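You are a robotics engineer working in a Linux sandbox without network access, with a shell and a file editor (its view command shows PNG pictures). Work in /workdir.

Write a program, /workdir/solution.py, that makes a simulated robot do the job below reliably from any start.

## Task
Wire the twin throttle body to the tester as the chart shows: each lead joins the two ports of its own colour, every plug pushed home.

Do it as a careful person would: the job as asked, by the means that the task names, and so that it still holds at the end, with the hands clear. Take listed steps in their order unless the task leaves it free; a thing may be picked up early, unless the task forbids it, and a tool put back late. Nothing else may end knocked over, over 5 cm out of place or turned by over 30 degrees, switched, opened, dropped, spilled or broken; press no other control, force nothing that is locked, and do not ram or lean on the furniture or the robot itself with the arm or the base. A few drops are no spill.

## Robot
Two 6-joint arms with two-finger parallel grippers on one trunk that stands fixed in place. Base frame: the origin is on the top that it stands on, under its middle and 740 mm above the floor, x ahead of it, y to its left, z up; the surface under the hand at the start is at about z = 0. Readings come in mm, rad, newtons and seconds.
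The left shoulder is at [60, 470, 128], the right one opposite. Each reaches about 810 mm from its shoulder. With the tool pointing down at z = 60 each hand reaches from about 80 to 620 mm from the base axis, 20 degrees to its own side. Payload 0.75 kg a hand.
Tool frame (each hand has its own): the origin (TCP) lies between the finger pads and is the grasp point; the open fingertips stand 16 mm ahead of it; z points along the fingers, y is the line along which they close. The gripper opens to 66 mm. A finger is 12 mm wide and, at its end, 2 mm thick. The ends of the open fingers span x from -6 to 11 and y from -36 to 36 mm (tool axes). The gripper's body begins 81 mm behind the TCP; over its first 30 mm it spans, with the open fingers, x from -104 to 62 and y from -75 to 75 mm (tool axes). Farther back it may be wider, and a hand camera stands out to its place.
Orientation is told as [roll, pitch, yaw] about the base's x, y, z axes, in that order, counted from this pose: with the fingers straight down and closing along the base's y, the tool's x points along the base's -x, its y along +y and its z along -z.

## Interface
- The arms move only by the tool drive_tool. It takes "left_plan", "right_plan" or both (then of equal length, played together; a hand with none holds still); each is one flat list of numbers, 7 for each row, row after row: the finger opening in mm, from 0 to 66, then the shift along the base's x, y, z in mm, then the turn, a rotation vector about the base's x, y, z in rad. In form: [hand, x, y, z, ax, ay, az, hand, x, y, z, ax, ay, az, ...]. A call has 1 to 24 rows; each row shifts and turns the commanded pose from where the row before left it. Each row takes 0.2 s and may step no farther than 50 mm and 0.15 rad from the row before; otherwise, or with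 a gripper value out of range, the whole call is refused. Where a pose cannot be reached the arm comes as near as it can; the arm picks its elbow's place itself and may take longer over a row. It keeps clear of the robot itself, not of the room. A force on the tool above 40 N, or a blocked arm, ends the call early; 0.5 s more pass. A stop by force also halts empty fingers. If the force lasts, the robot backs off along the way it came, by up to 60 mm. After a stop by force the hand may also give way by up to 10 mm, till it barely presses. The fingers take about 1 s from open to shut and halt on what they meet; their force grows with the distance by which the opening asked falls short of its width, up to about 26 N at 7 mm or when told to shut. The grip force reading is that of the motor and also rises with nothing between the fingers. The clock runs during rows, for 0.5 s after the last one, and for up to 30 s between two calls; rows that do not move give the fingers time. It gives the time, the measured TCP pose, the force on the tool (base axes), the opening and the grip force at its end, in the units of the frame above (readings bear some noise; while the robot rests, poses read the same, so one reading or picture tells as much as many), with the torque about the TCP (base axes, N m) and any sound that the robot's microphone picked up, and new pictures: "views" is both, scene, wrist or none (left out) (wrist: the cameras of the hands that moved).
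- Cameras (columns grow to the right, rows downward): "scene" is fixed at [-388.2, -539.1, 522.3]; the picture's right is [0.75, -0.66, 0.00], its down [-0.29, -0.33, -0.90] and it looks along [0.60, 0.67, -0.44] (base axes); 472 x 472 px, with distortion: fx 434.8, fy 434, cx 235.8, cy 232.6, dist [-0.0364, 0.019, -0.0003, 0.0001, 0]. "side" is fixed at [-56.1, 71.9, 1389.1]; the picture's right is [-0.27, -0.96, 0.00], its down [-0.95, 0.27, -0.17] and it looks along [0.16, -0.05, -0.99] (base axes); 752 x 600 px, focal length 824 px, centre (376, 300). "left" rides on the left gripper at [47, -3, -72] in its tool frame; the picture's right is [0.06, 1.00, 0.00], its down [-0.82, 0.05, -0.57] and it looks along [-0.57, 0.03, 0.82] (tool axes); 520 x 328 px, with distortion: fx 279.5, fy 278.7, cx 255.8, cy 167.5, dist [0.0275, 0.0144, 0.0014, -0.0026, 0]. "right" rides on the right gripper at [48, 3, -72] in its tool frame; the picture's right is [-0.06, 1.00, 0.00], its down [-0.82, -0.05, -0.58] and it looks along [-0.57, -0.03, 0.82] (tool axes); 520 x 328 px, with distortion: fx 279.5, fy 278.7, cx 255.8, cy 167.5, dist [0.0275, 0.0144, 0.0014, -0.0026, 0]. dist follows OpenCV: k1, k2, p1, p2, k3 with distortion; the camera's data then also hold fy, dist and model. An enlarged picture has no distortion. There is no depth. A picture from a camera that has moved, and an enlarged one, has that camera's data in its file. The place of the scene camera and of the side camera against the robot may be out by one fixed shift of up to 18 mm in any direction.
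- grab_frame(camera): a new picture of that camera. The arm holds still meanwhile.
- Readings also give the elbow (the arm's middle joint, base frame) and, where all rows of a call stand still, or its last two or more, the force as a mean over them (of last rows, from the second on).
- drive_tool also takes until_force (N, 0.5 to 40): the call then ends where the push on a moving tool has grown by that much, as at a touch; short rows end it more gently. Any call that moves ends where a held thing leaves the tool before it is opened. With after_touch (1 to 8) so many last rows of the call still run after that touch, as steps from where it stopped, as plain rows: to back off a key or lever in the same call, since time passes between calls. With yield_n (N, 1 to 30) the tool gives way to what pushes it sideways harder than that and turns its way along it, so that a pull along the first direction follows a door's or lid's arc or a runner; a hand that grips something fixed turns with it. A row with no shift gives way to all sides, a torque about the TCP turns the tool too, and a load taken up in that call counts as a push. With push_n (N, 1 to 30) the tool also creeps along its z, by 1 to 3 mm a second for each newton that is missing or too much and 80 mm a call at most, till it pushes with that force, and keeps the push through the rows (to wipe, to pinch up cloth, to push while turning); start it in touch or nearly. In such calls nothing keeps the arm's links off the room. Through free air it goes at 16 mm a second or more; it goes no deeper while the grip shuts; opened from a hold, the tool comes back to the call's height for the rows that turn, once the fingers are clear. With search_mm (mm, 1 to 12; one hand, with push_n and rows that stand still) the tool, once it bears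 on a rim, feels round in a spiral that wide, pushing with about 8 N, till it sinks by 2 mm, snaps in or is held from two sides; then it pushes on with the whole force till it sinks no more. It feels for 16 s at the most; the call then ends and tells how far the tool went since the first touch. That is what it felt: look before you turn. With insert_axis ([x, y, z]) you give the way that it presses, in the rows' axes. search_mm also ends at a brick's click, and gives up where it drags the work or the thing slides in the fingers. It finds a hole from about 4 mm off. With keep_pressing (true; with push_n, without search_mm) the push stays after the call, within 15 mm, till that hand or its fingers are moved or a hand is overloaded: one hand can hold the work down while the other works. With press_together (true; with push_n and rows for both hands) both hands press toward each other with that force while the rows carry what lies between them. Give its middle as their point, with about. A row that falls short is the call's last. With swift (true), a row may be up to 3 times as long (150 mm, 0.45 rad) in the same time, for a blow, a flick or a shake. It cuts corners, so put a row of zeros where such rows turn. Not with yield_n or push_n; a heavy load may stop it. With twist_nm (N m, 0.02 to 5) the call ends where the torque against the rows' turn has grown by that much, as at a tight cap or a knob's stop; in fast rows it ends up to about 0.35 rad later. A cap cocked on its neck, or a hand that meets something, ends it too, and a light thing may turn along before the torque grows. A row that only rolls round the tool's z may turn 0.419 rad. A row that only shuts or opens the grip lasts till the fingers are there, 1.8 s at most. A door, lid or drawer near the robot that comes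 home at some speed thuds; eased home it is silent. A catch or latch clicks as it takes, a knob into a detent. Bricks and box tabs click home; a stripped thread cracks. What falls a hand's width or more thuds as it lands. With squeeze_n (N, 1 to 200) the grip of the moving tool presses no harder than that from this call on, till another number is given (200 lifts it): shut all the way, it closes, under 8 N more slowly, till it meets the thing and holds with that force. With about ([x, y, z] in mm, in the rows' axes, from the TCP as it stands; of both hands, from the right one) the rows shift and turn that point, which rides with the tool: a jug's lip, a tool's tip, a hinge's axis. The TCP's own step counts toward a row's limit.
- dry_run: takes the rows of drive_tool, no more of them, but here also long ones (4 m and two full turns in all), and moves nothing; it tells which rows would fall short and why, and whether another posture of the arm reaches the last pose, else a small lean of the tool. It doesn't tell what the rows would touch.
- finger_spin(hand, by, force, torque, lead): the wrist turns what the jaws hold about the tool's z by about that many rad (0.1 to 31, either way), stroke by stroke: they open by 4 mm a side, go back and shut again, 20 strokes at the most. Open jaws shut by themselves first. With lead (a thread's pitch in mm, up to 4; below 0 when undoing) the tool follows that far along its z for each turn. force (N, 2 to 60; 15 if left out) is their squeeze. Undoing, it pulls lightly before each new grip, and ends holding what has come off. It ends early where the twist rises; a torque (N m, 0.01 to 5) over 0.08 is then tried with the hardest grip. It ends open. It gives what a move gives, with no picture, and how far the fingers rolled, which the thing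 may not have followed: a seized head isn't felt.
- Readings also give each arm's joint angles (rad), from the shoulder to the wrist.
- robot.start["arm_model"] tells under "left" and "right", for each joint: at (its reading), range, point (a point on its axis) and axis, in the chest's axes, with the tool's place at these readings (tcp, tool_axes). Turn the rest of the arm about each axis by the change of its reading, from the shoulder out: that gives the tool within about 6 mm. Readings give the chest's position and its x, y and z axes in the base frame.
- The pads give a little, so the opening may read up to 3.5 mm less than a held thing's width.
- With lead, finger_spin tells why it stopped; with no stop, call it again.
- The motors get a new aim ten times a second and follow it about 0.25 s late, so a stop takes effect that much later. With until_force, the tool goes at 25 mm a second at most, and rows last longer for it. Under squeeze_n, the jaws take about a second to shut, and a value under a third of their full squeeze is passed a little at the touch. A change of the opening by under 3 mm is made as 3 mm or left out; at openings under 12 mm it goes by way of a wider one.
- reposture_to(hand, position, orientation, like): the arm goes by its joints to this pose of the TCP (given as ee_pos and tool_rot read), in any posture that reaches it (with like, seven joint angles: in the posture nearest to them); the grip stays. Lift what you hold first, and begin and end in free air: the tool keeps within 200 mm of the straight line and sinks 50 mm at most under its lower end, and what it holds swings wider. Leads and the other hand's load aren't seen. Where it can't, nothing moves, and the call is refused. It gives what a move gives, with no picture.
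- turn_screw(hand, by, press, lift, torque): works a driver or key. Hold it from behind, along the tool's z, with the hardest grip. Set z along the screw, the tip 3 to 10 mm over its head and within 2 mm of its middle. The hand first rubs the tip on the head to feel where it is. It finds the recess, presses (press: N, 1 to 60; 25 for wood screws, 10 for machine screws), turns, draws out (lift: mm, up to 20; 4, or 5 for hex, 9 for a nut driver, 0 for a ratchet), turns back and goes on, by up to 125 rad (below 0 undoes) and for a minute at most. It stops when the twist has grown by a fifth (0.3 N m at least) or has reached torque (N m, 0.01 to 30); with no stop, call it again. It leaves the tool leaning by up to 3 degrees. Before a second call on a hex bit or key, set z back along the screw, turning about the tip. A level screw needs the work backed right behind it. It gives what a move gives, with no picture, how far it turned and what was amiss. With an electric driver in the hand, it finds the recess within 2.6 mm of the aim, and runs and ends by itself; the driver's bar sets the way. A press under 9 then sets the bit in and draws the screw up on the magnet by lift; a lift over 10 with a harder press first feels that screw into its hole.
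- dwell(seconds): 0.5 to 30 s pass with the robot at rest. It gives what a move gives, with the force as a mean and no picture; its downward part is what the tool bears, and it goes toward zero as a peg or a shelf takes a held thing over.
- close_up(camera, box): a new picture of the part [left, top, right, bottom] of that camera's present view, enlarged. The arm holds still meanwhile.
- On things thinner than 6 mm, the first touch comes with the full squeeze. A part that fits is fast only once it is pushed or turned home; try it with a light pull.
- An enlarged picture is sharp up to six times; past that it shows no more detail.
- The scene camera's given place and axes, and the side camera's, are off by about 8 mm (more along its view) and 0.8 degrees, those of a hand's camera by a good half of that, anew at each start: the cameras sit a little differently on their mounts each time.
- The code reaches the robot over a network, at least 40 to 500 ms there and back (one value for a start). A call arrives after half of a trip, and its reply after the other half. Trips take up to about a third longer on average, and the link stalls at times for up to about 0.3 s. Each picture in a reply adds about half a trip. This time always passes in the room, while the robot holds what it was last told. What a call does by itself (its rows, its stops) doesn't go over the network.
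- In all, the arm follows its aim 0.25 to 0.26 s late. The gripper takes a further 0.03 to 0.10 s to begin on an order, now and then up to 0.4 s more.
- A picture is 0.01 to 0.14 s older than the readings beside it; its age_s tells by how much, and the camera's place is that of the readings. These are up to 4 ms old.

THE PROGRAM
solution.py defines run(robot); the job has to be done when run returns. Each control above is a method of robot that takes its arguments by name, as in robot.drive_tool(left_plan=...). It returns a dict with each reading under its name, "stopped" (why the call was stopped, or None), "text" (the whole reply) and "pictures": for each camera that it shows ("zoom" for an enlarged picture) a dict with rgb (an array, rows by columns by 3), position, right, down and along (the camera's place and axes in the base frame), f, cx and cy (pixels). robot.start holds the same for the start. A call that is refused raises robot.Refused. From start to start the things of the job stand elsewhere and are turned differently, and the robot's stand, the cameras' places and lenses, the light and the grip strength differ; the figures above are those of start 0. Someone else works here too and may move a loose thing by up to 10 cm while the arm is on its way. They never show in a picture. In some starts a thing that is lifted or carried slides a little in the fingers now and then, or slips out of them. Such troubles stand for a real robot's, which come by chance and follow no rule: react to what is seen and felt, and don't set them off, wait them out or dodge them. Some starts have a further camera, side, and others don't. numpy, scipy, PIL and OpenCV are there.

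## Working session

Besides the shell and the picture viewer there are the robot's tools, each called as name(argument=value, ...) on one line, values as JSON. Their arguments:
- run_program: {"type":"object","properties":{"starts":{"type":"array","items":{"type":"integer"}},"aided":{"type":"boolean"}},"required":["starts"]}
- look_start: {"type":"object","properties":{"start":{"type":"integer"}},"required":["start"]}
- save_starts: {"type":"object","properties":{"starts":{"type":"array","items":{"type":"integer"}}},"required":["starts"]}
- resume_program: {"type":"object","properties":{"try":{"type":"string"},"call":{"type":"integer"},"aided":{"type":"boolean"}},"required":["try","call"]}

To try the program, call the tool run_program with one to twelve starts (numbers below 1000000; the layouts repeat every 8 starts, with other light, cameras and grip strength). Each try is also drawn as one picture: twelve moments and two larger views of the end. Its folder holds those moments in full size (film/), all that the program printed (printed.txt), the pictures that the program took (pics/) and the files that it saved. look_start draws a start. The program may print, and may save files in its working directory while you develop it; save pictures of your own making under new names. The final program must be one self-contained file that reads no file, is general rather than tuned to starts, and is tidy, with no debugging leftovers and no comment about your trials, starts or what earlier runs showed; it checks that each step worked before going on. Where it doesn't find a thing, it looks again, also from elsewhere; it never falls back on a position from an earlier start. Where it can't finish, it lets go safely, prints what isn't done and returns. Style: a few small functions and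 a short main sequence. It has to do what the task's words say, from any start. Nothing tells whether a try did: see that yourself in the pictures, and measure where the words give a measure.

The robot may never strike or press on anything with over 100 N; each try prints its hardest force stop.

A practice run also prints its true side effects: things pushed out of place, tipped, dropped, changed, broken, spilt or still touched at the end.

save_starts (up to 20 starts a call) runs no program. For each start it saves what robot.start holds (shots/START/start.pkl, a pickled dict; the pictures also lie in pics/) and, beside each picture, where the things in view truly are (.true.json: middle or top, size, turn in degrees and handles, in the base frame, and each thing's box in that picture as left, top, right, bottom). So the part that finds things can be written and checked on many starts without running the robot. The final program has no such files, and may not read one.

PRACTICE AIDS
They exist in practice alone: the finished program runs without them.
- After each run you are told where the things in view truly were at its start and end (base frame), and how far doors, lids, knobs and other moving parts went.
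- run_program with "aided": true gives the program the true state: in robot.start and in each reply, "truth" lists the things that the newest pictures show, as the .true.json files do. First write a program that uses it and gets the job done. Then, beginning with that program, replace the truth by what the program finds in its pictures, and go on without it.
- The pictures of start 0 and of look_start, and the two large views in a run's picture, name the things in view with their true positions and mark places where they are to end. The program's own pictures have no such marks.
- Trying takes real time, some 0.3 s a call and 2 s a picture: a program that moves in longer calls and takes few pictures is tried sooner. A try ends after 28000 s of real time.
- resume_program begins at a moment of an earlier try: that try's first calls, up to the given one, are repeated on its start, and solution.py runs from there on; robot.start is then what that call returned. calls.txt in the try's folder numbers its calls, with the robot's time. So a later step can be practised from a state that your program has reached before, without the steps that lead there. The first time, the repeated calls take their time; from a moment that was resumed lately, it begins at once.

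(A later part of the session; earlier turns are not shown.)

View /workdir/pics/m0.png

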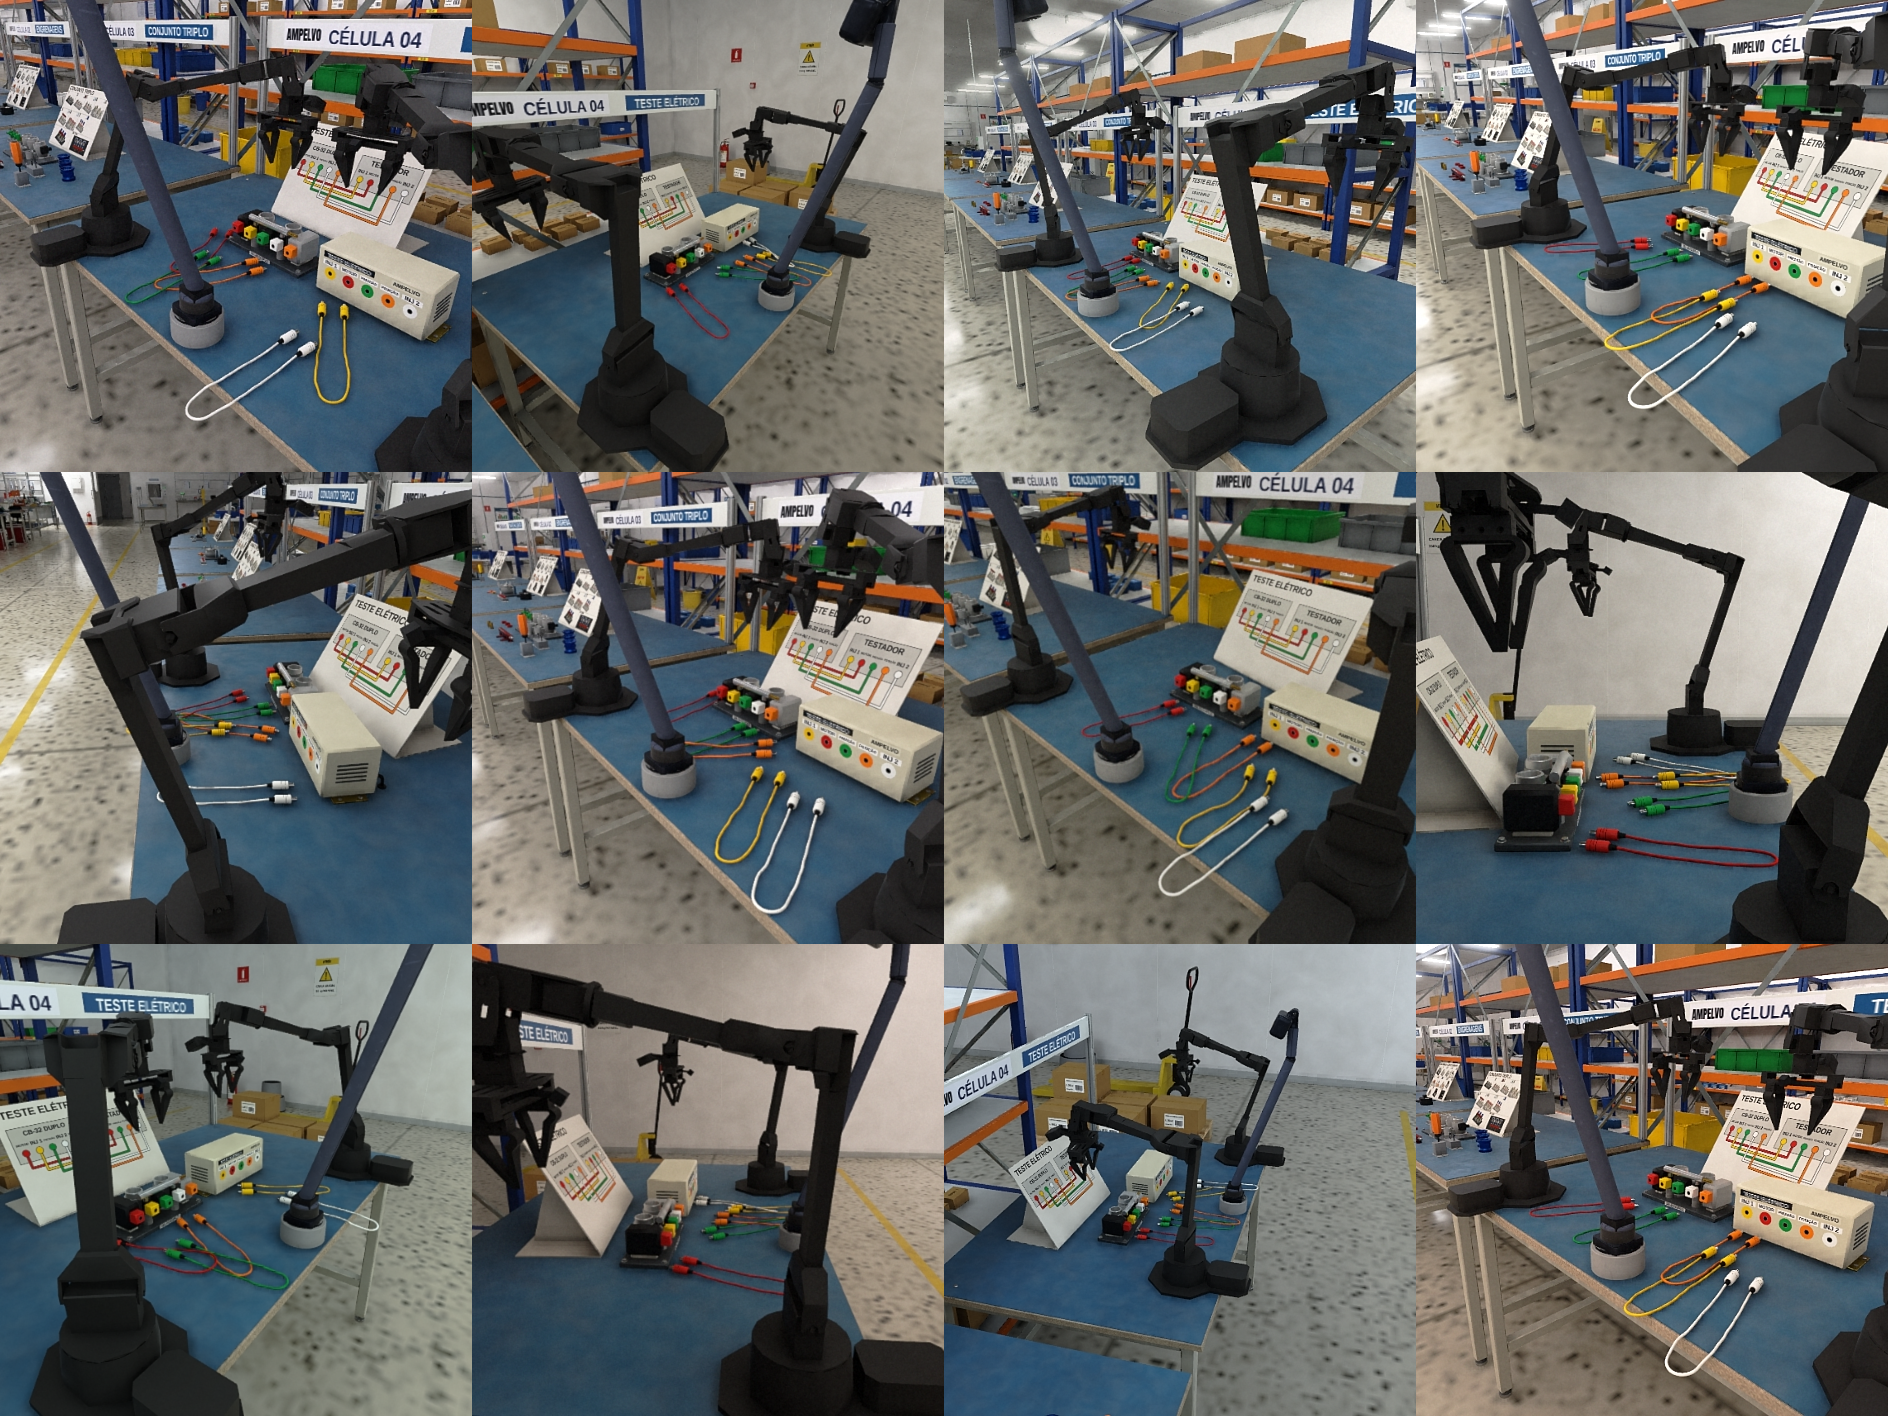

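View /workdir/pics/m1.png

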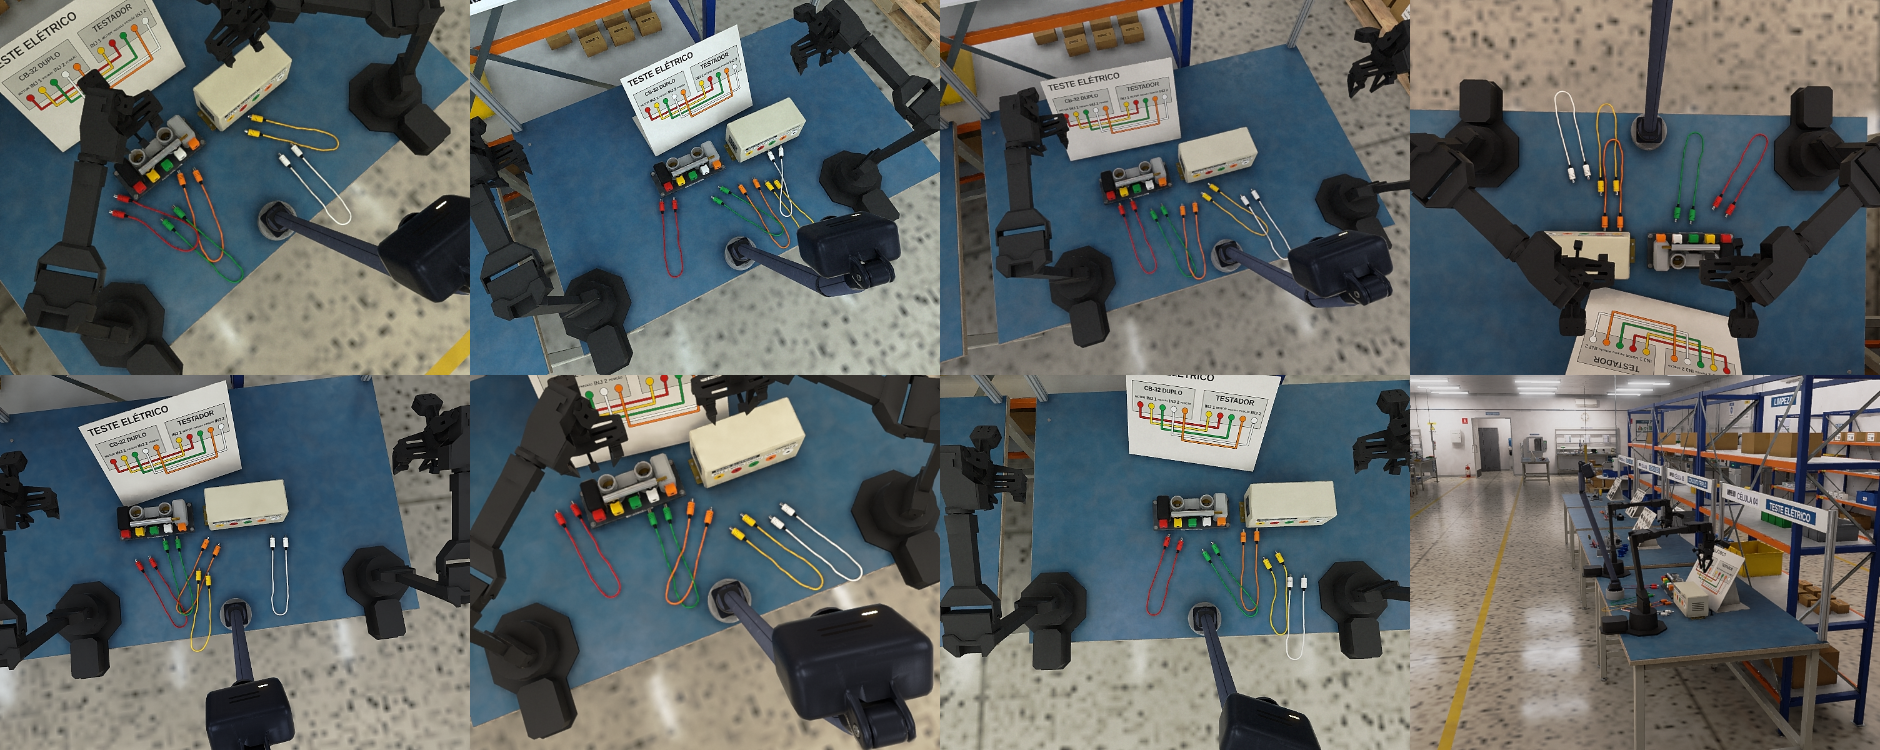

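```bash
cd /workdir; mkdir -p dev; cat > dev/base.py <<'EOF'
import numpy as np, cv2, pickle, time
from scipy.spatial.transform import Rotation as Rot
R0=np.diag([-1.,1,-1])
def rot(r,p,y): return Rot.from_euler('xyz',[r,p,y]).as_matrix()@R0
LOG=[]
def keep(tag,r):
    LOG.append((tag,r))
def dump():
    pickle.dump(LOG,open('log.pkl','wb'))
class Arm:
    def __init__(s,robot,side):
        s.robot,s.side=robot,side; s.read(robot.start); s.cp=s.p.copy(); s.cR=s.R.copy(); s.g=66
    def read(s,r):
        s.r=r; s.p=np.array(r[s.side+'_ee_pos'],float); s.R=rot(*r[s.side+'_tool_rot']); s.f=np.array(r[s.side+'_ft_force']); s.gap=r[s.side+'_finger_gap']
    def show(s,tag=''):
        r=s.r;k=s.side
        print(tag,'t',r['time'],'cmd',s.cp.round(1),'p',s.p,'rot',r[k+'_tool_rot'],'F',s.f,'T',r[k+'_ft_torque'],'gap',s.gap,r[k+'_finger_force'],r['stopped'],'q',r[k+'_joint angles'])
    def step(s,d,w=(0,0,0),g=None,speed=30,hold=0,**kw):
        if g is not None: s.g=g
        d=np.array(d,float);w=np.array(w,float)
        n=max(1,int(np.ceil(max(np.linalg.norm(d)/speed,np.linalg.norm(w)/.12))))
        n=min(n,24-hold)
        plan=[s.g,*(d/n),*(w/n)]*n+[s.g,0,0,0,0,0,0]*hold
        r=s.robot.drive_tool(**{s.side+'_plan':[float(v) for v in plan]},**kw)
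        s.cp=s.cp+d; s.cR=Rot.from_rotvec(w).as_matrix()@s.cR
        s.read(r); s.show(); keep('move',r); return r
    def go(s,p,R=None,**kw):
        w=Rot.from_matrix(R@s.cR.T).as_rotvec() if R is not None else (0,0,0)
        return s.step(np.array(p)-s.cp,w,**kw)
    def pic(s,tag='pic'):
        r=s.robot.grab_frame(camera=s.side); keep(tag,r); return r
    def zoom(s,box,tag='zoom',cam=None):
        r=s.robot.close_up(camera=cam or s.side,box=box); keep(tag,r); return r
EOF
cat dev/base.py > solution.py; cat >> solution.py <<'EOF'
def run(robot):
    L,R=Arm(robot,'left'),Arm(robot,'right')
    t=time.time()
    r=L.go([200,180,250],rot(0,0,0)); print(r['text']); print(r.keys()); print(time.time()-t)
    r=L.pic(); print(r['text'], r.keys()); print(time.time()-t)
    L.step([0,0,0]);L.step([0,0,0])
    L.go([250,150,90]); L.pic(); r=L.zoom([130,82,390,246]); print(r['text'],{k:(v.shape if k=='rgb' else v) for k,v in r['pictures']['zoom'].items()})
    L.zoom([0,0,520,328])
    L.go([250,119,50]); L.pic(); L.zoom([180,60,340,220])
    for i in range(6): L.step([0,1,0])
    for i in range(6): L.step([0,-1,0])
    for i in range(6): L.step([0,0,1])
    for i in range(6): L.step([0,0,-1])
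    L.go([200,300,250])
    R.go([200,-150,250],rot(0,0,0)); R.pic()
    R.go([220,-150,90]); R.pic(); R.zoom([130,82,390,246])
    dump()
EOF
```

```text
(no output)
```

run_program(starts=[0], aided=true)

```text
start 0: the program ran to its end; ended at 47 s after 41 calls; force stops 0; side effects: none; picture: runs/002_start0/film.png
truly, at the start (base frame, mm): test lead middle [181.0, 232.0, 4.0]; test plug middle [289.0, 306.0, 8.0], turned -55.0 degrees; test plug middle [314.0, 270.0, 8.0], turned -56.0 degrees; test lead middle [128.0, -215.0, 3.0]; test plug middle [224.0, -117.0, 8.0], turned -54.0 degrees; test plug middle [250.0, -152.0, 8.0], turned -54.0 degrees; test lead middle [50.0, 184.0, 4.0]; test plug middle [181.0, 224.0, 8.0], turned -82.0 degrees; test plug middle [187.0, 181.0, 8.0], turned -84.0 degrees; test lead middle [-26.0, -149.0, 2.0]; test plug middle [109.0, -129.0, 8.0], turned -91.0 degrees; test plug middle [108.0, -173.0, 8.0], turned -91.0 degrees; test lead middle [117.0, 148.0, 3.0]; test plug middle [254.0, 119.0, 8.0], turned -112.0 degrees; test plug middle [231.0, 80.0, 8.0], turned -105.0 degrees; wiring chart middle [612.0, 103.0, 133.0], turned -93.0 degrees
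truly, at the end (base frame, mm): test lead middle [181.0, 232.0, 4.0]; test plug middle [289.0, 306.0, 8.0], turned -55.0 degrees; test plug middle [314.0, 270.0, 8.0], turned -56.0 degrees; test lead middle [128.0, -215.0, 3.0]; test plug middle [224.0, -117.0, 8.0], turned -54.0 degrees; test plug middle [250.0, -152.0, 8.0], turned -54.0 degrees; test lead middle [50.0, 184.0, 4.0]; test plug middle [181.0, 224.0, 8.0], turned -82.0 degrees; test plug middle [187.0, 181.0, 8.0], turned -84.0 degrees; test lead middle [-26.0, -149.0, 2.0]; test plug middle [109.0, -129.0, 8.0], turned -91.0 degrees; test plug middle [108.0, -173.0, 8.0], turned -91.0 degrees; test lead middle [117.0, 148.0, 3.0]; test plug middle [254.0, 119.0, 8.0], turned -112.0 degrees; test plug middle [231.0, 80.0, 8.0], turned -105.0 degrees
 0.0 None q [1.073, 0.253, 0.0, 1.845, -0.002, 1.047, 1.075]
 t 28.1 cmd [250. 119.  53.] p [247.2 126.3  53.6] rot [0.005, 0.002, 0.002] F [-1.1  4.9 -2.8] T [-0.07, -0.05, -0.07] gap 66.0 0.0 None q [1.073, 0.253, 0.0, 1.843, -0.002, 1.051, 1.075]
 t 29.2 cmd [250. 119.  54.] p [247.1 126.1  53.7] rot [0.005, 0.002, 0.002] F [-1.5  3.9 -1.8] T [-0.08, -0.02, -0.09] gap 66.0 0.1 None q [1.073, 0.253, 0.0, 1.841, -0.002, 1.052, 1.075]
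 t 30.4 cmd [250. 119.  55.] p [247.  126.2  54. ] rot [0.007, 0.002, 0.002] F [-1.5  4.5 -2.7] T [-0.11, -0.02, -0.05] gap 66.0 0.0 None q [1.073, 0.253, 0.0, 1.84, -0.002, 1.056, 1.075]
 t 31.5 cmd [250. 119.  56.] p [246.6 126.6  54.2] rot [0.009, 0.003, 0.002] F [-0.5  2.7 -1.8] T [-0.05, -0.05, -0.01] gap 66.0 0.0 None q [1.073, 0.253, 0.0, 1.84, -0.002, 1.059, 1.075]
 t 32.6 cmd [250. 119.  55.] p [246.7 126.4  54.4] rot [0.009, 0.003, 0.002] F [-1.1  2.6 -2.2] T [0.01, 0.02, -0.04] gap 66.0 0.1 None q [1.073, 0.253, 0.0, 1.838, -0.002, 1.059, 1.075]
 t 33.7 cmd [250. 119.  54.] p [247.3 125.5  54.6] rot [0.004, 0.0, 0.002] F [ 0.   0.4 -0.9] T [0.02, 0.04, -0.02] gap 66.0 0.0 None q [1.073, 0.253, 0.0, 1.838, -0.002, 1.054, 1.075]
 t 34.8 cmd [250. 119.  53.] p [247.5 125.   54.7] rot [0.002, -0.002, 0.002] F [-0.8  1.8 -0.6] T [0.08, 0.07, -0.04] gap 66.0 0.1 None q [1.073, 0.253, 0.0, 1.838, -0.002, 1.052, 1.075]
 t 35.9 cmd [250. 119.  52.] p [247.8 124.5  54.7] rot [0.0, -0.002, 0.002] F [-0.3  2.2  0.5] T [0.06, 0.04, -0.01] gap 66.0 0.0 None q [1.073, 0.253, 0.0, 1.838, -0.002, 1.051, 1.075]
 t 37.0 cmd [250. 119.  51.] p [248.  124.1  54.8] rot [-0.001, -0.003, 0.002] F [-1.7  3.5  1. ] T [0.06, 0.1, -0.02] gap 66.0 0.1 None q [1.073, 0.253, 0.0, 1.838, -0.002, 1.049, 1.075]
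 t 38.2 cmd [250. 119.  50.] p [248.5 123.2  54.9] rot [-0.005, -0.005, 0.002] F [0.2 0.3 2. ] T [0.11, 0.01, -0.03] gap 66.0 0.0 None q [1.073, 0.253, 0.0, 1.838, -0.002, 1.044, 1.075]
 t 41.1 cmd [200. 300. 250.] p [196.7 300.8 251.5] rot [0.002, 0.004, 0.0] F [-2.5 -0.6 -3.8] T [-0.05, -0.08, 0.1] gap 66.0 0.1 None q [0.89, -0.461, 0.0, 1.939, 0.002, 1.669, 0.89]
 t 43.0 cmd [ 200. -150.  250.] p [ 202.9 -150.6  252. ] rot [-0.009, -0.004, 0.002] F [3.4 5.9 3.7] T [-0.03, 0.05, 0.09] gap 66.0 0.0 None q [1.154, -0.024, 0.0, 1.522, -0.007, 1.653, 1.15]
 t 45.7 cmd [ 220. -150.   90.] p [ 216.8 -149.7   98.7] rot [0.011, -0.012, 0.0] F [0.1 0.8 1.7] T [-0.05, 0.04, -0.08] gap 66.0 0.0 None q [1.119, 0.072, 0.0, 1.929, -0.005, 1.127, 1.121]
```

```bash
cd /workdir; ls runs/002_start0 runs/002_start0/pics; cut -c1-330 runs/002_start0/printed.txt | head -70
```

```text
runs/002_start0:
calls.txt
film
film.png
log.pkl
pics
printed.txt
solution.py

runs/002_start0/pics:
000_left.json
000_left.png
000_right.json
000_right.png
000_scene.json
000_scene.png
000_side.json
000_side.png
002_left.json
002_left.png
007_left.json
007_left.png
008_zoom.json
008_zoom.png
009_zoom.json
009_zoom.png
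011_left.json
011_left.png
012_zoom.json
012_zoom.png
045_right.json
045_right.png
047_right.json
047_right.png
048_zoom.json
048_zoom.png
 t 2.0 cmd [200. 180. 250.] p [202.3 180.1 253. ] rot [-0.002, -0.002, 0.0] F [ 3.6 -5.5  2.9] T [0.04, 0.08, -0.09] gap 66.0 0.1 None q [1.115, -0.12, 0.0, 1.625, 0.0, 1.635, 1.114]
time: 2.0
left_ee_pos: [202.3, 180.1, 253.0]
left_tool_rot: [-0.002, -0.002, 0.0]
left_ft_force: [3.6, -5.5, 2.9]
left_ft_torque: [0.04, 0.08, -0.09]
left_finger_gap: 66.0
left_finger_force: 0.1
left_joint angles: [1.115, -0.12, 0.0, 1.625, 0.0, 1.635, 1.114]
left_elbow: [70.3, 449.0, 432.8]
right_ee_pos: [335.3, -106.9, 249.2]
right_tool_rot: [-0.017, 0.012, 0.009]
right_ft_force: [-2.3, -3.1, -1.0]
right_ft_torque: [0.04, 0.03, 0.04]
right_finger_gap: 66.0
right_finger_force: 0.0
right_joint angles: [0.923, 0.382, 0.0, 0.97, 0.0, 1.81, 0.913]
right_elbow: [161.0, -337.1, 384.0]
left joints allow a turn about the tool's z of: [4.189, -1.92]
chest position: [0.1, 0.2, 128.2]
chest axes: [[1.0, 0.0, 0.0], [0.0, 1.0, 0.0], [0.0, 0.0, 1.0]]
dict_keys(['stopped', 'text', 'time', 'left_ee_pos', 'left_tool_rot', 'left_ft_force', 'left_ft_torque', 'left_finger_gap', 'left_finger_force', 'left_joint angles', 'left_elbow', 'right_ee_pos', 'right_tool_rot', 'right_ft_force', 'right_ft_torque', 'right_finger_gap', 'right_finger_force', 'right_joint angles', 'right_elbow', 
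1.16593599319458
taken dict_keys(['stopped', 'text', 'taken', 'truth', 'pictures'])
1.7711308002471924
 t 3.7 cmd [200. 180. 250.] p [201.9 180.5 252.2] rot [-0.002, -0.002, 0.0] F [ 3.6 -5.3  3.5] T [0.08, 0.05, -0.07] gap 66.0 0.0 None q [1.115, -0.122, 0.0, 1.63, 0.0, 1.632, 1.115]
 t 4.8 cmd [200. 180. 250.] p [201.8 180.6 252.2] rot [-0.002, -0.002, 0.0] F [ 3.2 -5.7  2.8] T [0.08, 0.11, -0.05] gap 66.0 0.1 None q [1.115, -0.122, 0.0, 1.63, 0.0, 1.632, 1.115]
 t 6.9 cmd [250. 150.  90.] p [247.5 150.6 100.1] rot [-0.012, -0.009, 0.0] F [-0.1 -1.   2.7] T [0.09, -0.03, 0.08] gap 66.0 0.1 None q [1.042, 0.11, 0.0, 1.871, -0.002, 1.145, 1.042]
2.00 times; it has an f, cx and cy of its own {'position': array([198.5, 149.4, 171.3]), 'right': array([-0.0602,  0.9981, -0.0117]), 'down': array([0.8119, 0.0558, 0.5811]), 'along': array([ 0.5806,  0.0255, -0.8137]), 'f': 557.8, 'cx': 250.8, 'cy': 170.7, 'age_s': 0.085, 'rgb': (327, 520, 3)}
 t 10.1 cmd [250. 119.  50.] p [248.2 126.4  54.5] rot [0.002, -0.002, 0.001] F [-2.5  5.4  0.2] T [0.09, 0.02, -0.09] gap 66.0 0.2 None q [1.07, 0.25, 0.0, 1.843, -0.002, 1.051, 1.072]
 t 12.4 cmd [250. 120.  50.] p [248.4 126.   54.3] rot [0.002, -0.002, 0.001] F [-1.3  4.3  0.5] T [0.07, 0.04, -0.08] gap 66.0 0.0 None q [1.072, 0.253, 0.0, 1.841, -0.002, 1.049, 1.072]
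 t 13.5 cmd [250. 121.  50.] p [248.8 124.9  54.2] rot [-0.004, -0.004, 0.002] F [0.4 0.7 0.5] T [0.07, 0.03, -0.05] gap 66.0 0.0 None q [1.072, 0.253, 0.0, 1.841, -0.002, 1.044, 1.072]
 t 14.6 cmd [250. 122.  50.] p [248.8 124.8  54.2] rot [-0.004, -0.004, 0.002] F [ 1.4 -0.6 -0.1] T [0.06, 0.03, -0.04] gap 66.0 0.1 None q [1.072, 0.253, 0.0, 1.841, -0.002, 1.044, 1.072]
 t 15.8 cmd [250. 123.  50.] p [248.9 124.6  54.1] rot [-0.005, -0.005, 0.002] F [ 1.4 -3.5  0.9] T [0.08, 0.04, -0.05] gap 66.0 0.0 None q [1.072, 0.253, 0.0, 1.841, -0.002, 1.042, 1.072]
 t 16.9 cmd [250. 124.  50.] p [248.8 124.7  53.9] rot [-0.005, -0.005, 0.002] F [ 1.9 -4.2  0.1] T [0.1, 0.04, 0.03] gap 66.0 0.0 None q [1.072, 0.253, 0.0, 1.841, -0.002, 1.04, 1.072]
 t 18.0 cmd [250. 125.  50.] p [248.3 125.9  52.3] rot [-0.002, -0.004, 0.002] F [ 2.5 -6.   0.5] T [0.05, 0.04, 0.02] gap 66.0 0.1 None q [1.072, 0.253, 0.0, 1.848, -0.002, 1.038, 1.072]
 t 19.1 cmd [250. 124.  50.] p [248.3 126.1  52.2] rot [-0.002, -0.004, 0.002] F [ 1.5 -2.9 -1.3] T [-0.04, -0.03, 0.02] gap 66.0 0.0 None q [1.072, 0.253, 0.0, 1.848, -0.002, 1.038, 1.072]
 t 20.2 cmd [250. 123.  50.] p [248.3 126.2  52.2] rot [-0.002, -0.004, 0.002] F [ 1.8 -2.4 -0.5] T [-0.05, -0.06, -0.02] gap 66.0 0.1 None q [1.072, 0.251, 0.0, 1.848, -0.002, 1.038, 1.072]
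 t 21.4 cmd [250. 122.  50.] p [248.1 126.4  52.2] rot [0.0, -0.002, 0.002] F [ 0.2  1.  -1.4] T [-0.05, -0.06, 0.01] gap 66.0 0.1 None q [1.072, 0.251, 0.0, 1.848, -0.002, 1.04, 1.072]
 t 22.5 cmd [250. 121.  50.] p [248.1 126.4  52.3] rot [0.0, -0.002, 0.002] F [-0.7  1.  -0.7] T [-0.05, -0.05, -0.02] gap 66.0 0.1 None q [1.072, 0.251, 0.0, 1.848, -0.002, 1.04, 1.072]
 t 23.6 cmd [250. 120.  50.] p [248.2 126.3  52.4] rot [-0.002, -0.002, 0.002] F [-2.4  4.2 -0.2] T [0.01, -0.04, -0.07] gap 66.0 0.0 None q [1.072, 0.251, 0.0, 1.848, -0.002, 1.04, 1.072]
 t 24.8 cmd [250. 119.  50.] p [248.4 125.8  52.7] rot [-0.002, -0.004, 0.002] F [-2.5  6.4  0.4] T [-0.06, -0.05, -0.07] gap 66.0 0.1 None q [1.072, 0.253, 0.0, 1.845, -0.002, 1.04, 1.072]
 t 25.9 cmd [250. 119.  51.] p [248.1 126.2  52.8] rot [0.002, -0.002, 0.002] F [-1.4  5.3 -1.5] T [-0.09, -0.03, -0.09] gap 66.0 0.2 None q [1.072, 0.253, 0.0, 1.845, -0.002, 1.045, 1.072]
 t 27.0 cmd [250. 119.  52.] p [247.3 126.3  53.1] rot [0.003, 0.0, 0.002] F [-2.3  4.2 -1.5] T [-0.07, -0.01, -0.06] gap 66.0 0.0 None q [1.073, 0.253, 0.0, 1.845, -0.002, 1.047, 1.075]
 t 28.1 cmd [250. 119.  53.] p [247.2 126.3  53.6] rot [0.005, 0.002, 0.002] F [-1.1  4.9 -2.8] T [-0.07, -0.05, -0.07] gap 66.0 0.0 None q [1.073, 0.253, 0.0, 1.843, -0.002, 1.051, 1.075]
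 t 29.2 cmd [250. 119.  54.] p [247.1 126.1  53.7] rot [0.005, 0.002, 0.002] F [-1.5  3.9 -1.8] T [-0.08, -0.02, -0.09] gap 66.0 0.1 None q [1.073, 0.253, 0.0, 1.841, -0.002, 1.052, 1.075]
 t 30.4 cmd [250. 119.  55.] p [247.  126.2  54. ] rot [0.007, 0.002, 0.002] F [-1.5  4.5 -2.7] T [-0.11, -0.02, -0.05] gap 66.0 0.0 None q [1.073, 0.253, 0.0, 1.84, -0.002, 1.056, 1.075]
 t 31.5 cmd [250. 119.  56.] p [246.6 126.6  54.2] rot [0.009, 0.003, 0.002] F [-0.5  2.7 -1.8] T [-0.05, -0.05, -0.01] gap 66.0 0.0 None q [1.073, 0.253, 0.0, 1.84, -0.002, 1.059, 1.075]
 t 32.6 cmd [250. 119.  55.] p [246.7 126.4  54.4] rot [0.009, 0.003, 0.002] F [-1.1  2.6 -2.2] T [0.01, 0.02, -0.04] gap 66.0 0.1 None q [1.073, 0.253, 0.0, 1.838, -0.002, 1.059, 1.075]
 t 33.7 cmd [250. 119.  54.] p [247.3 125.5  54.6] rot [0.004, 0.0, 0.002] F [ 0.   0.4 -0.9] T [0.02, 0.04, -0.02] gap 66.0 0.0 None q [1.073, 0.253, 0.0, 1.838, -0.002, 1.054, 1.075]
 t 34.8 cmd [250. 119.  53.] p [247.5 125.   54.7] rot [0.002, -0.002, 0.002] F [-0.8  1.8 -0.6] T [0.08, 0.07, -0.04] gap 66.0 0.1 None q [1.073, 0.253, 0.0, 1.838, -0.002, 1.052, 1.075]
 t 35.9 cmd [250. 119.  52.] p [247.8 124.5  54.7] rot [0.0, -0.002, 0.002] F [-0.3  2.2  0.5] T [0.06, 0.04, -0.01] gap 66.0 0.0 None q [1.073, 0.253, 0.0, 1.838, -0.002, 1.051, 1.075]
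 t 37.0 cmd [250. 119.  51.] p [248.  124.1  54.8] rot [-0.001, -0.003, 0.002] F [-1.7  3.5  1. ] T [0.06, 0.1, -0.02] gap 66.0 0.1 None q [1.073, 0.253, 0.0, 1.838, -0.002, 1.049, 1.075]
 t 38.2 cmd [250. 119.  50.] p [248.5 123.2  54.9] rot [-0.005, -0.005, 0.002] F [0.2 0.3 2. ] T [0.11, 0.01, -0.03] gap 66.0 0.0 None q [1.073, 0.253, 0.0, 1.838, -0.002, 1.044, 1.075]
 t 41.1 cmd [200. 300. 250.] p [196.7 300.8 251.5] rot [0.002, 0.004, 0.0] F [-2.5 -0.6 -3.8] T [-0.05, -0.08, 0.1] gap 66.0 0.1 None q [0.89, -0.461, 0.0, 1.939, 0.002, 1.669, 0.89]
 t 43.0 cmd [ 200. -150.  250.] p [ 202.9 -150.6  252. ] rot [-0.009, -0.004, 0.002] F [3.4 5.9 3.7] T [-0.03, 0.05, 0.09] gap 66.0 0.0 None q [1.154, -0.024, 0.0, 1.522, -0.007, 1.653, 1.15]
 t 45.7 cmd [ 220. -150.   90.] p [ 216.8 -149.7   98.7] rot [0.011, -0.012, 0.0] F [0.1 0.8 1.7] T [-0.05, 0.04, -0.08] gap 66.0 0.0 None q [1.119, 0.072, 0.0, 1.929, -0.005, 1.127, 1.121]
```

```bash
cd /workdir; cat > dev/mont.py <<'EOF'
import sys,cv2,numpy as np,os
def mont(ims,cols=3,out='/workdir/pics/m.png',labels=None):
    h=max(i.shape[0] for i in ims);w=max(i.shape[1] for i in ims)
    rows=(len(ims)+cols-1)//cols
    M=np.zeros((rows*h,cols*w,3),np.uint8)
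    for k,i in enumerate(ims):
        i=i.copy()
        if labels: cv2.putText(i,str(labels[k]),(3,13),0,.45,(0,255,255),1)
        M[k//cols*h:k//cols*h+i.shape[0],k%cols*w:k%cols*w+i.shape[1]]=i
    cv2.imwrite(out,M)
if __name__=='__main__':
    fs=sys.argv[2:]
    mont([cv2.imread(f) for f in fs],int(sys.argv[1]),labels=[os.path.basename(f)[:-4] for f in fs])
EOF
cd runs/002_start0/pics; python3 /workdir/dev/mont.py 3 002*.png 007*.png 008*.png 009*.png 011*.png 012*.png 04*.png
```

```text
(no output)
```

View /workdir/pics/m.png

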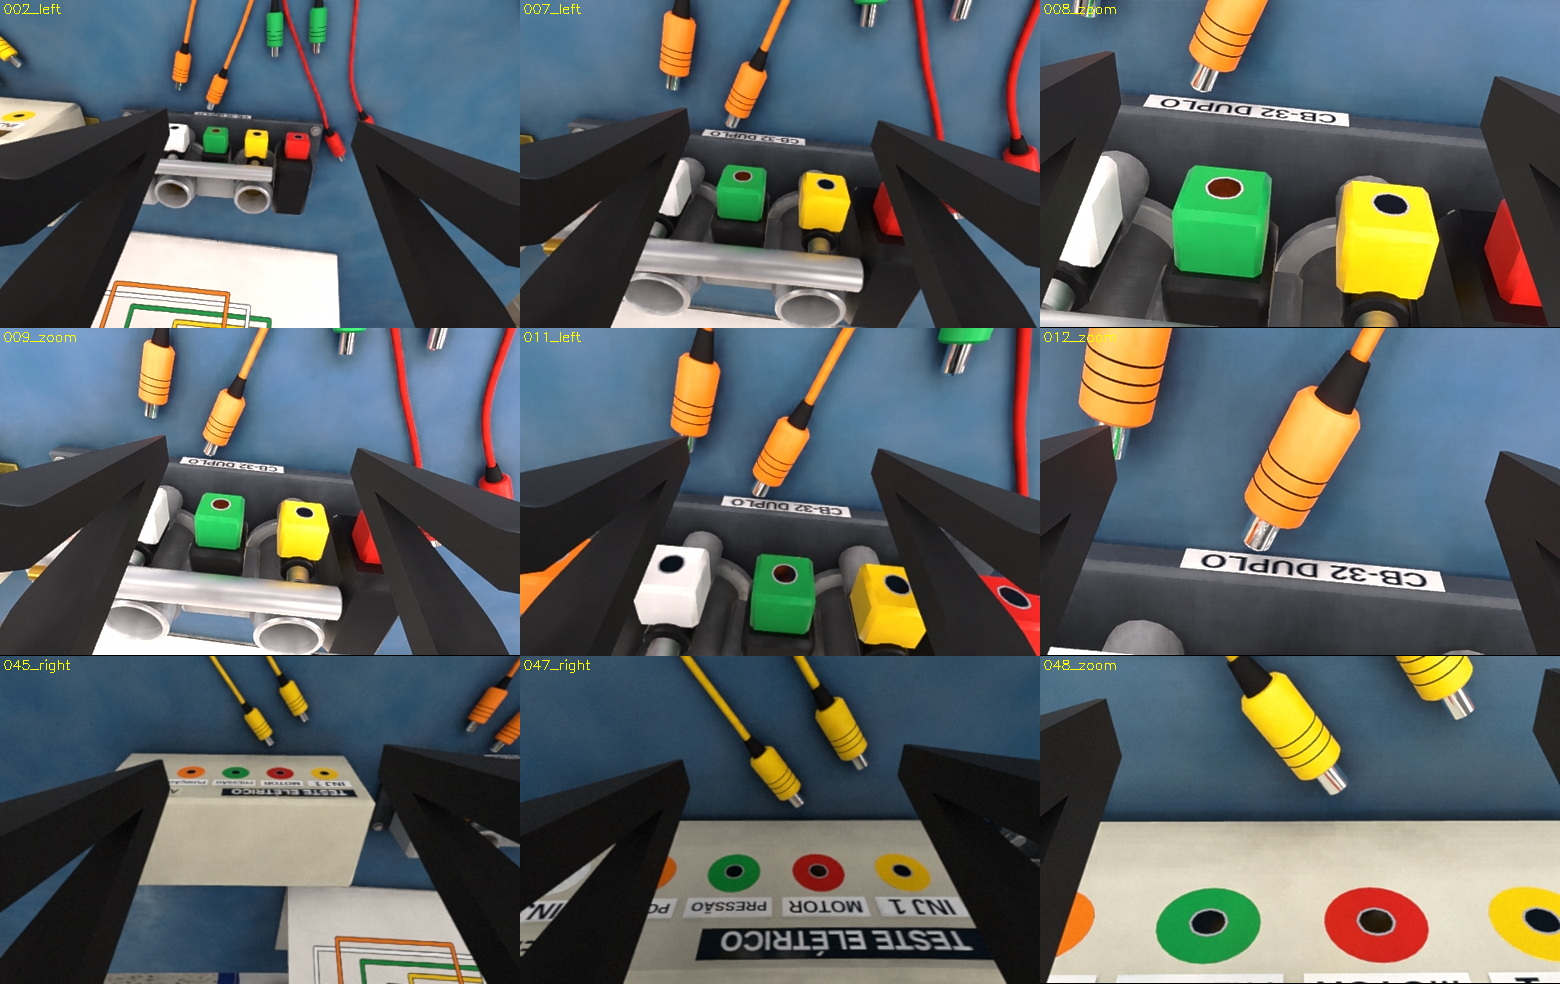

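```bash
cd /workdir; cat >> dev/base.py <<'EOF'
J6=[0,1,3,4,5,6]
class Kin:
    def __init__(s,start,side):
        m=start['arm_model'][side]; c=np.array([0,0,128.])
        s.at=np.array(m['at'])[J6]; s.pt=np.array(m['point'])[J6]+c; s.ax=np.array(m['axis'])[J6]; s.ax/=np.linalg.norm(s.ax,axis=1)[:,None]
        s.tcp=np.array(m['tcp'])+c; s.R=Rot.from_matrix(np.array(m['tool_axes']).T).as_matrix()
    def fk(s,q,jac=False):
        R=np.eye(3);t=np.zeros(3);A=[];P=[]
        for a,p,d in zip(s.ax,s.pt,q-s.at):
            A.append(R@a);P.append(R@p+t)
            r=Rot.from_rotvec(a*d).as_matrix(); t=t+R@(p-r@p); R=R@r
        p=R@s.tcp+t
        if jac: return p,R@s.R,np.vstack([np.cross(A,p-np.array(P)).T,np.array(A).T])
        return p,R@s.R
    def ik(s,p,R,q):
        q=np.array(q,float)
        for _ in range(40):
            p0,R1,J=s.fk(q,True); e=np.r_[p-p0,Rot.from_matrix(R@R1.T).as_rotvec()]
            d=np.linalg.solve(J,e); q+=d*min(1,.3/max(1e-9,abs(d).max()))
            if abs(d).max()<1e-7: break
        return q
EOF
cat dev/base.py > solution.py; cat >> solution.py <<'EOF'
def run(robot):
    L=Arm(robot,'left'); K=Kin(robot.start,'left')
    print(robot.dry_run(left_plan=[66,10,0,0,0,0,0]))
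    print(robot.dry_run(left_plan=[66,1000,0,0,0,0,0]))
    L.show=lambda *a:None
    L.go([230,150,130],rot(0,0,0))
    q0=K.ik(L.cp,L.cR,K.at)
    def toq(dq,tag='',**kw):
        p,R=K.fk(q0+dq); r=L.go(p,R,**kw); q=K.ik(L.p,L.R,q0); J=K.fk(q,True)[2]
        tau=J.T@np.r_[L.f/1000,r['left_ft_torque']]
        print(tag,(np.ones(6)*dq*1000).round(1),'q',((np.array(r['left_joint angles'])[J6]-q0)*1000).round(1),'ik',((q-q0)*1000).round(1),'tau',tau.round(2))
    np.set_printoptions(suppress=True,linewidth=200)
    for v in [0,10,20,25,30,33,36,39,42,45,50,45,40,35,30,25,20,15,10,7,4,1,-2,-5,-20,-40,0,40,0,-40,0]:
        toq(v/1000)
    toq(0,'hold',hold=10)
    for off in [.02,-.02,0,.004,.008,.006,0]:
      plan=[]
      for a in list(np.linspace(.03,0.002,15)*(-1)**np.arange(15))+[0]:
        p,R=K.fk(q0+off+a); plan+=[66,*(p-L.cp),*Rot.from_matrix(R@L.cR.T).as_rotvec()]; L.cp,L.cR=p,R
      robot.drive_tool(left_plan=[float(v) for v in plan],swift=True)
      toq(off,'dither')
    dump()
EOF
```

```text
(no output)
```

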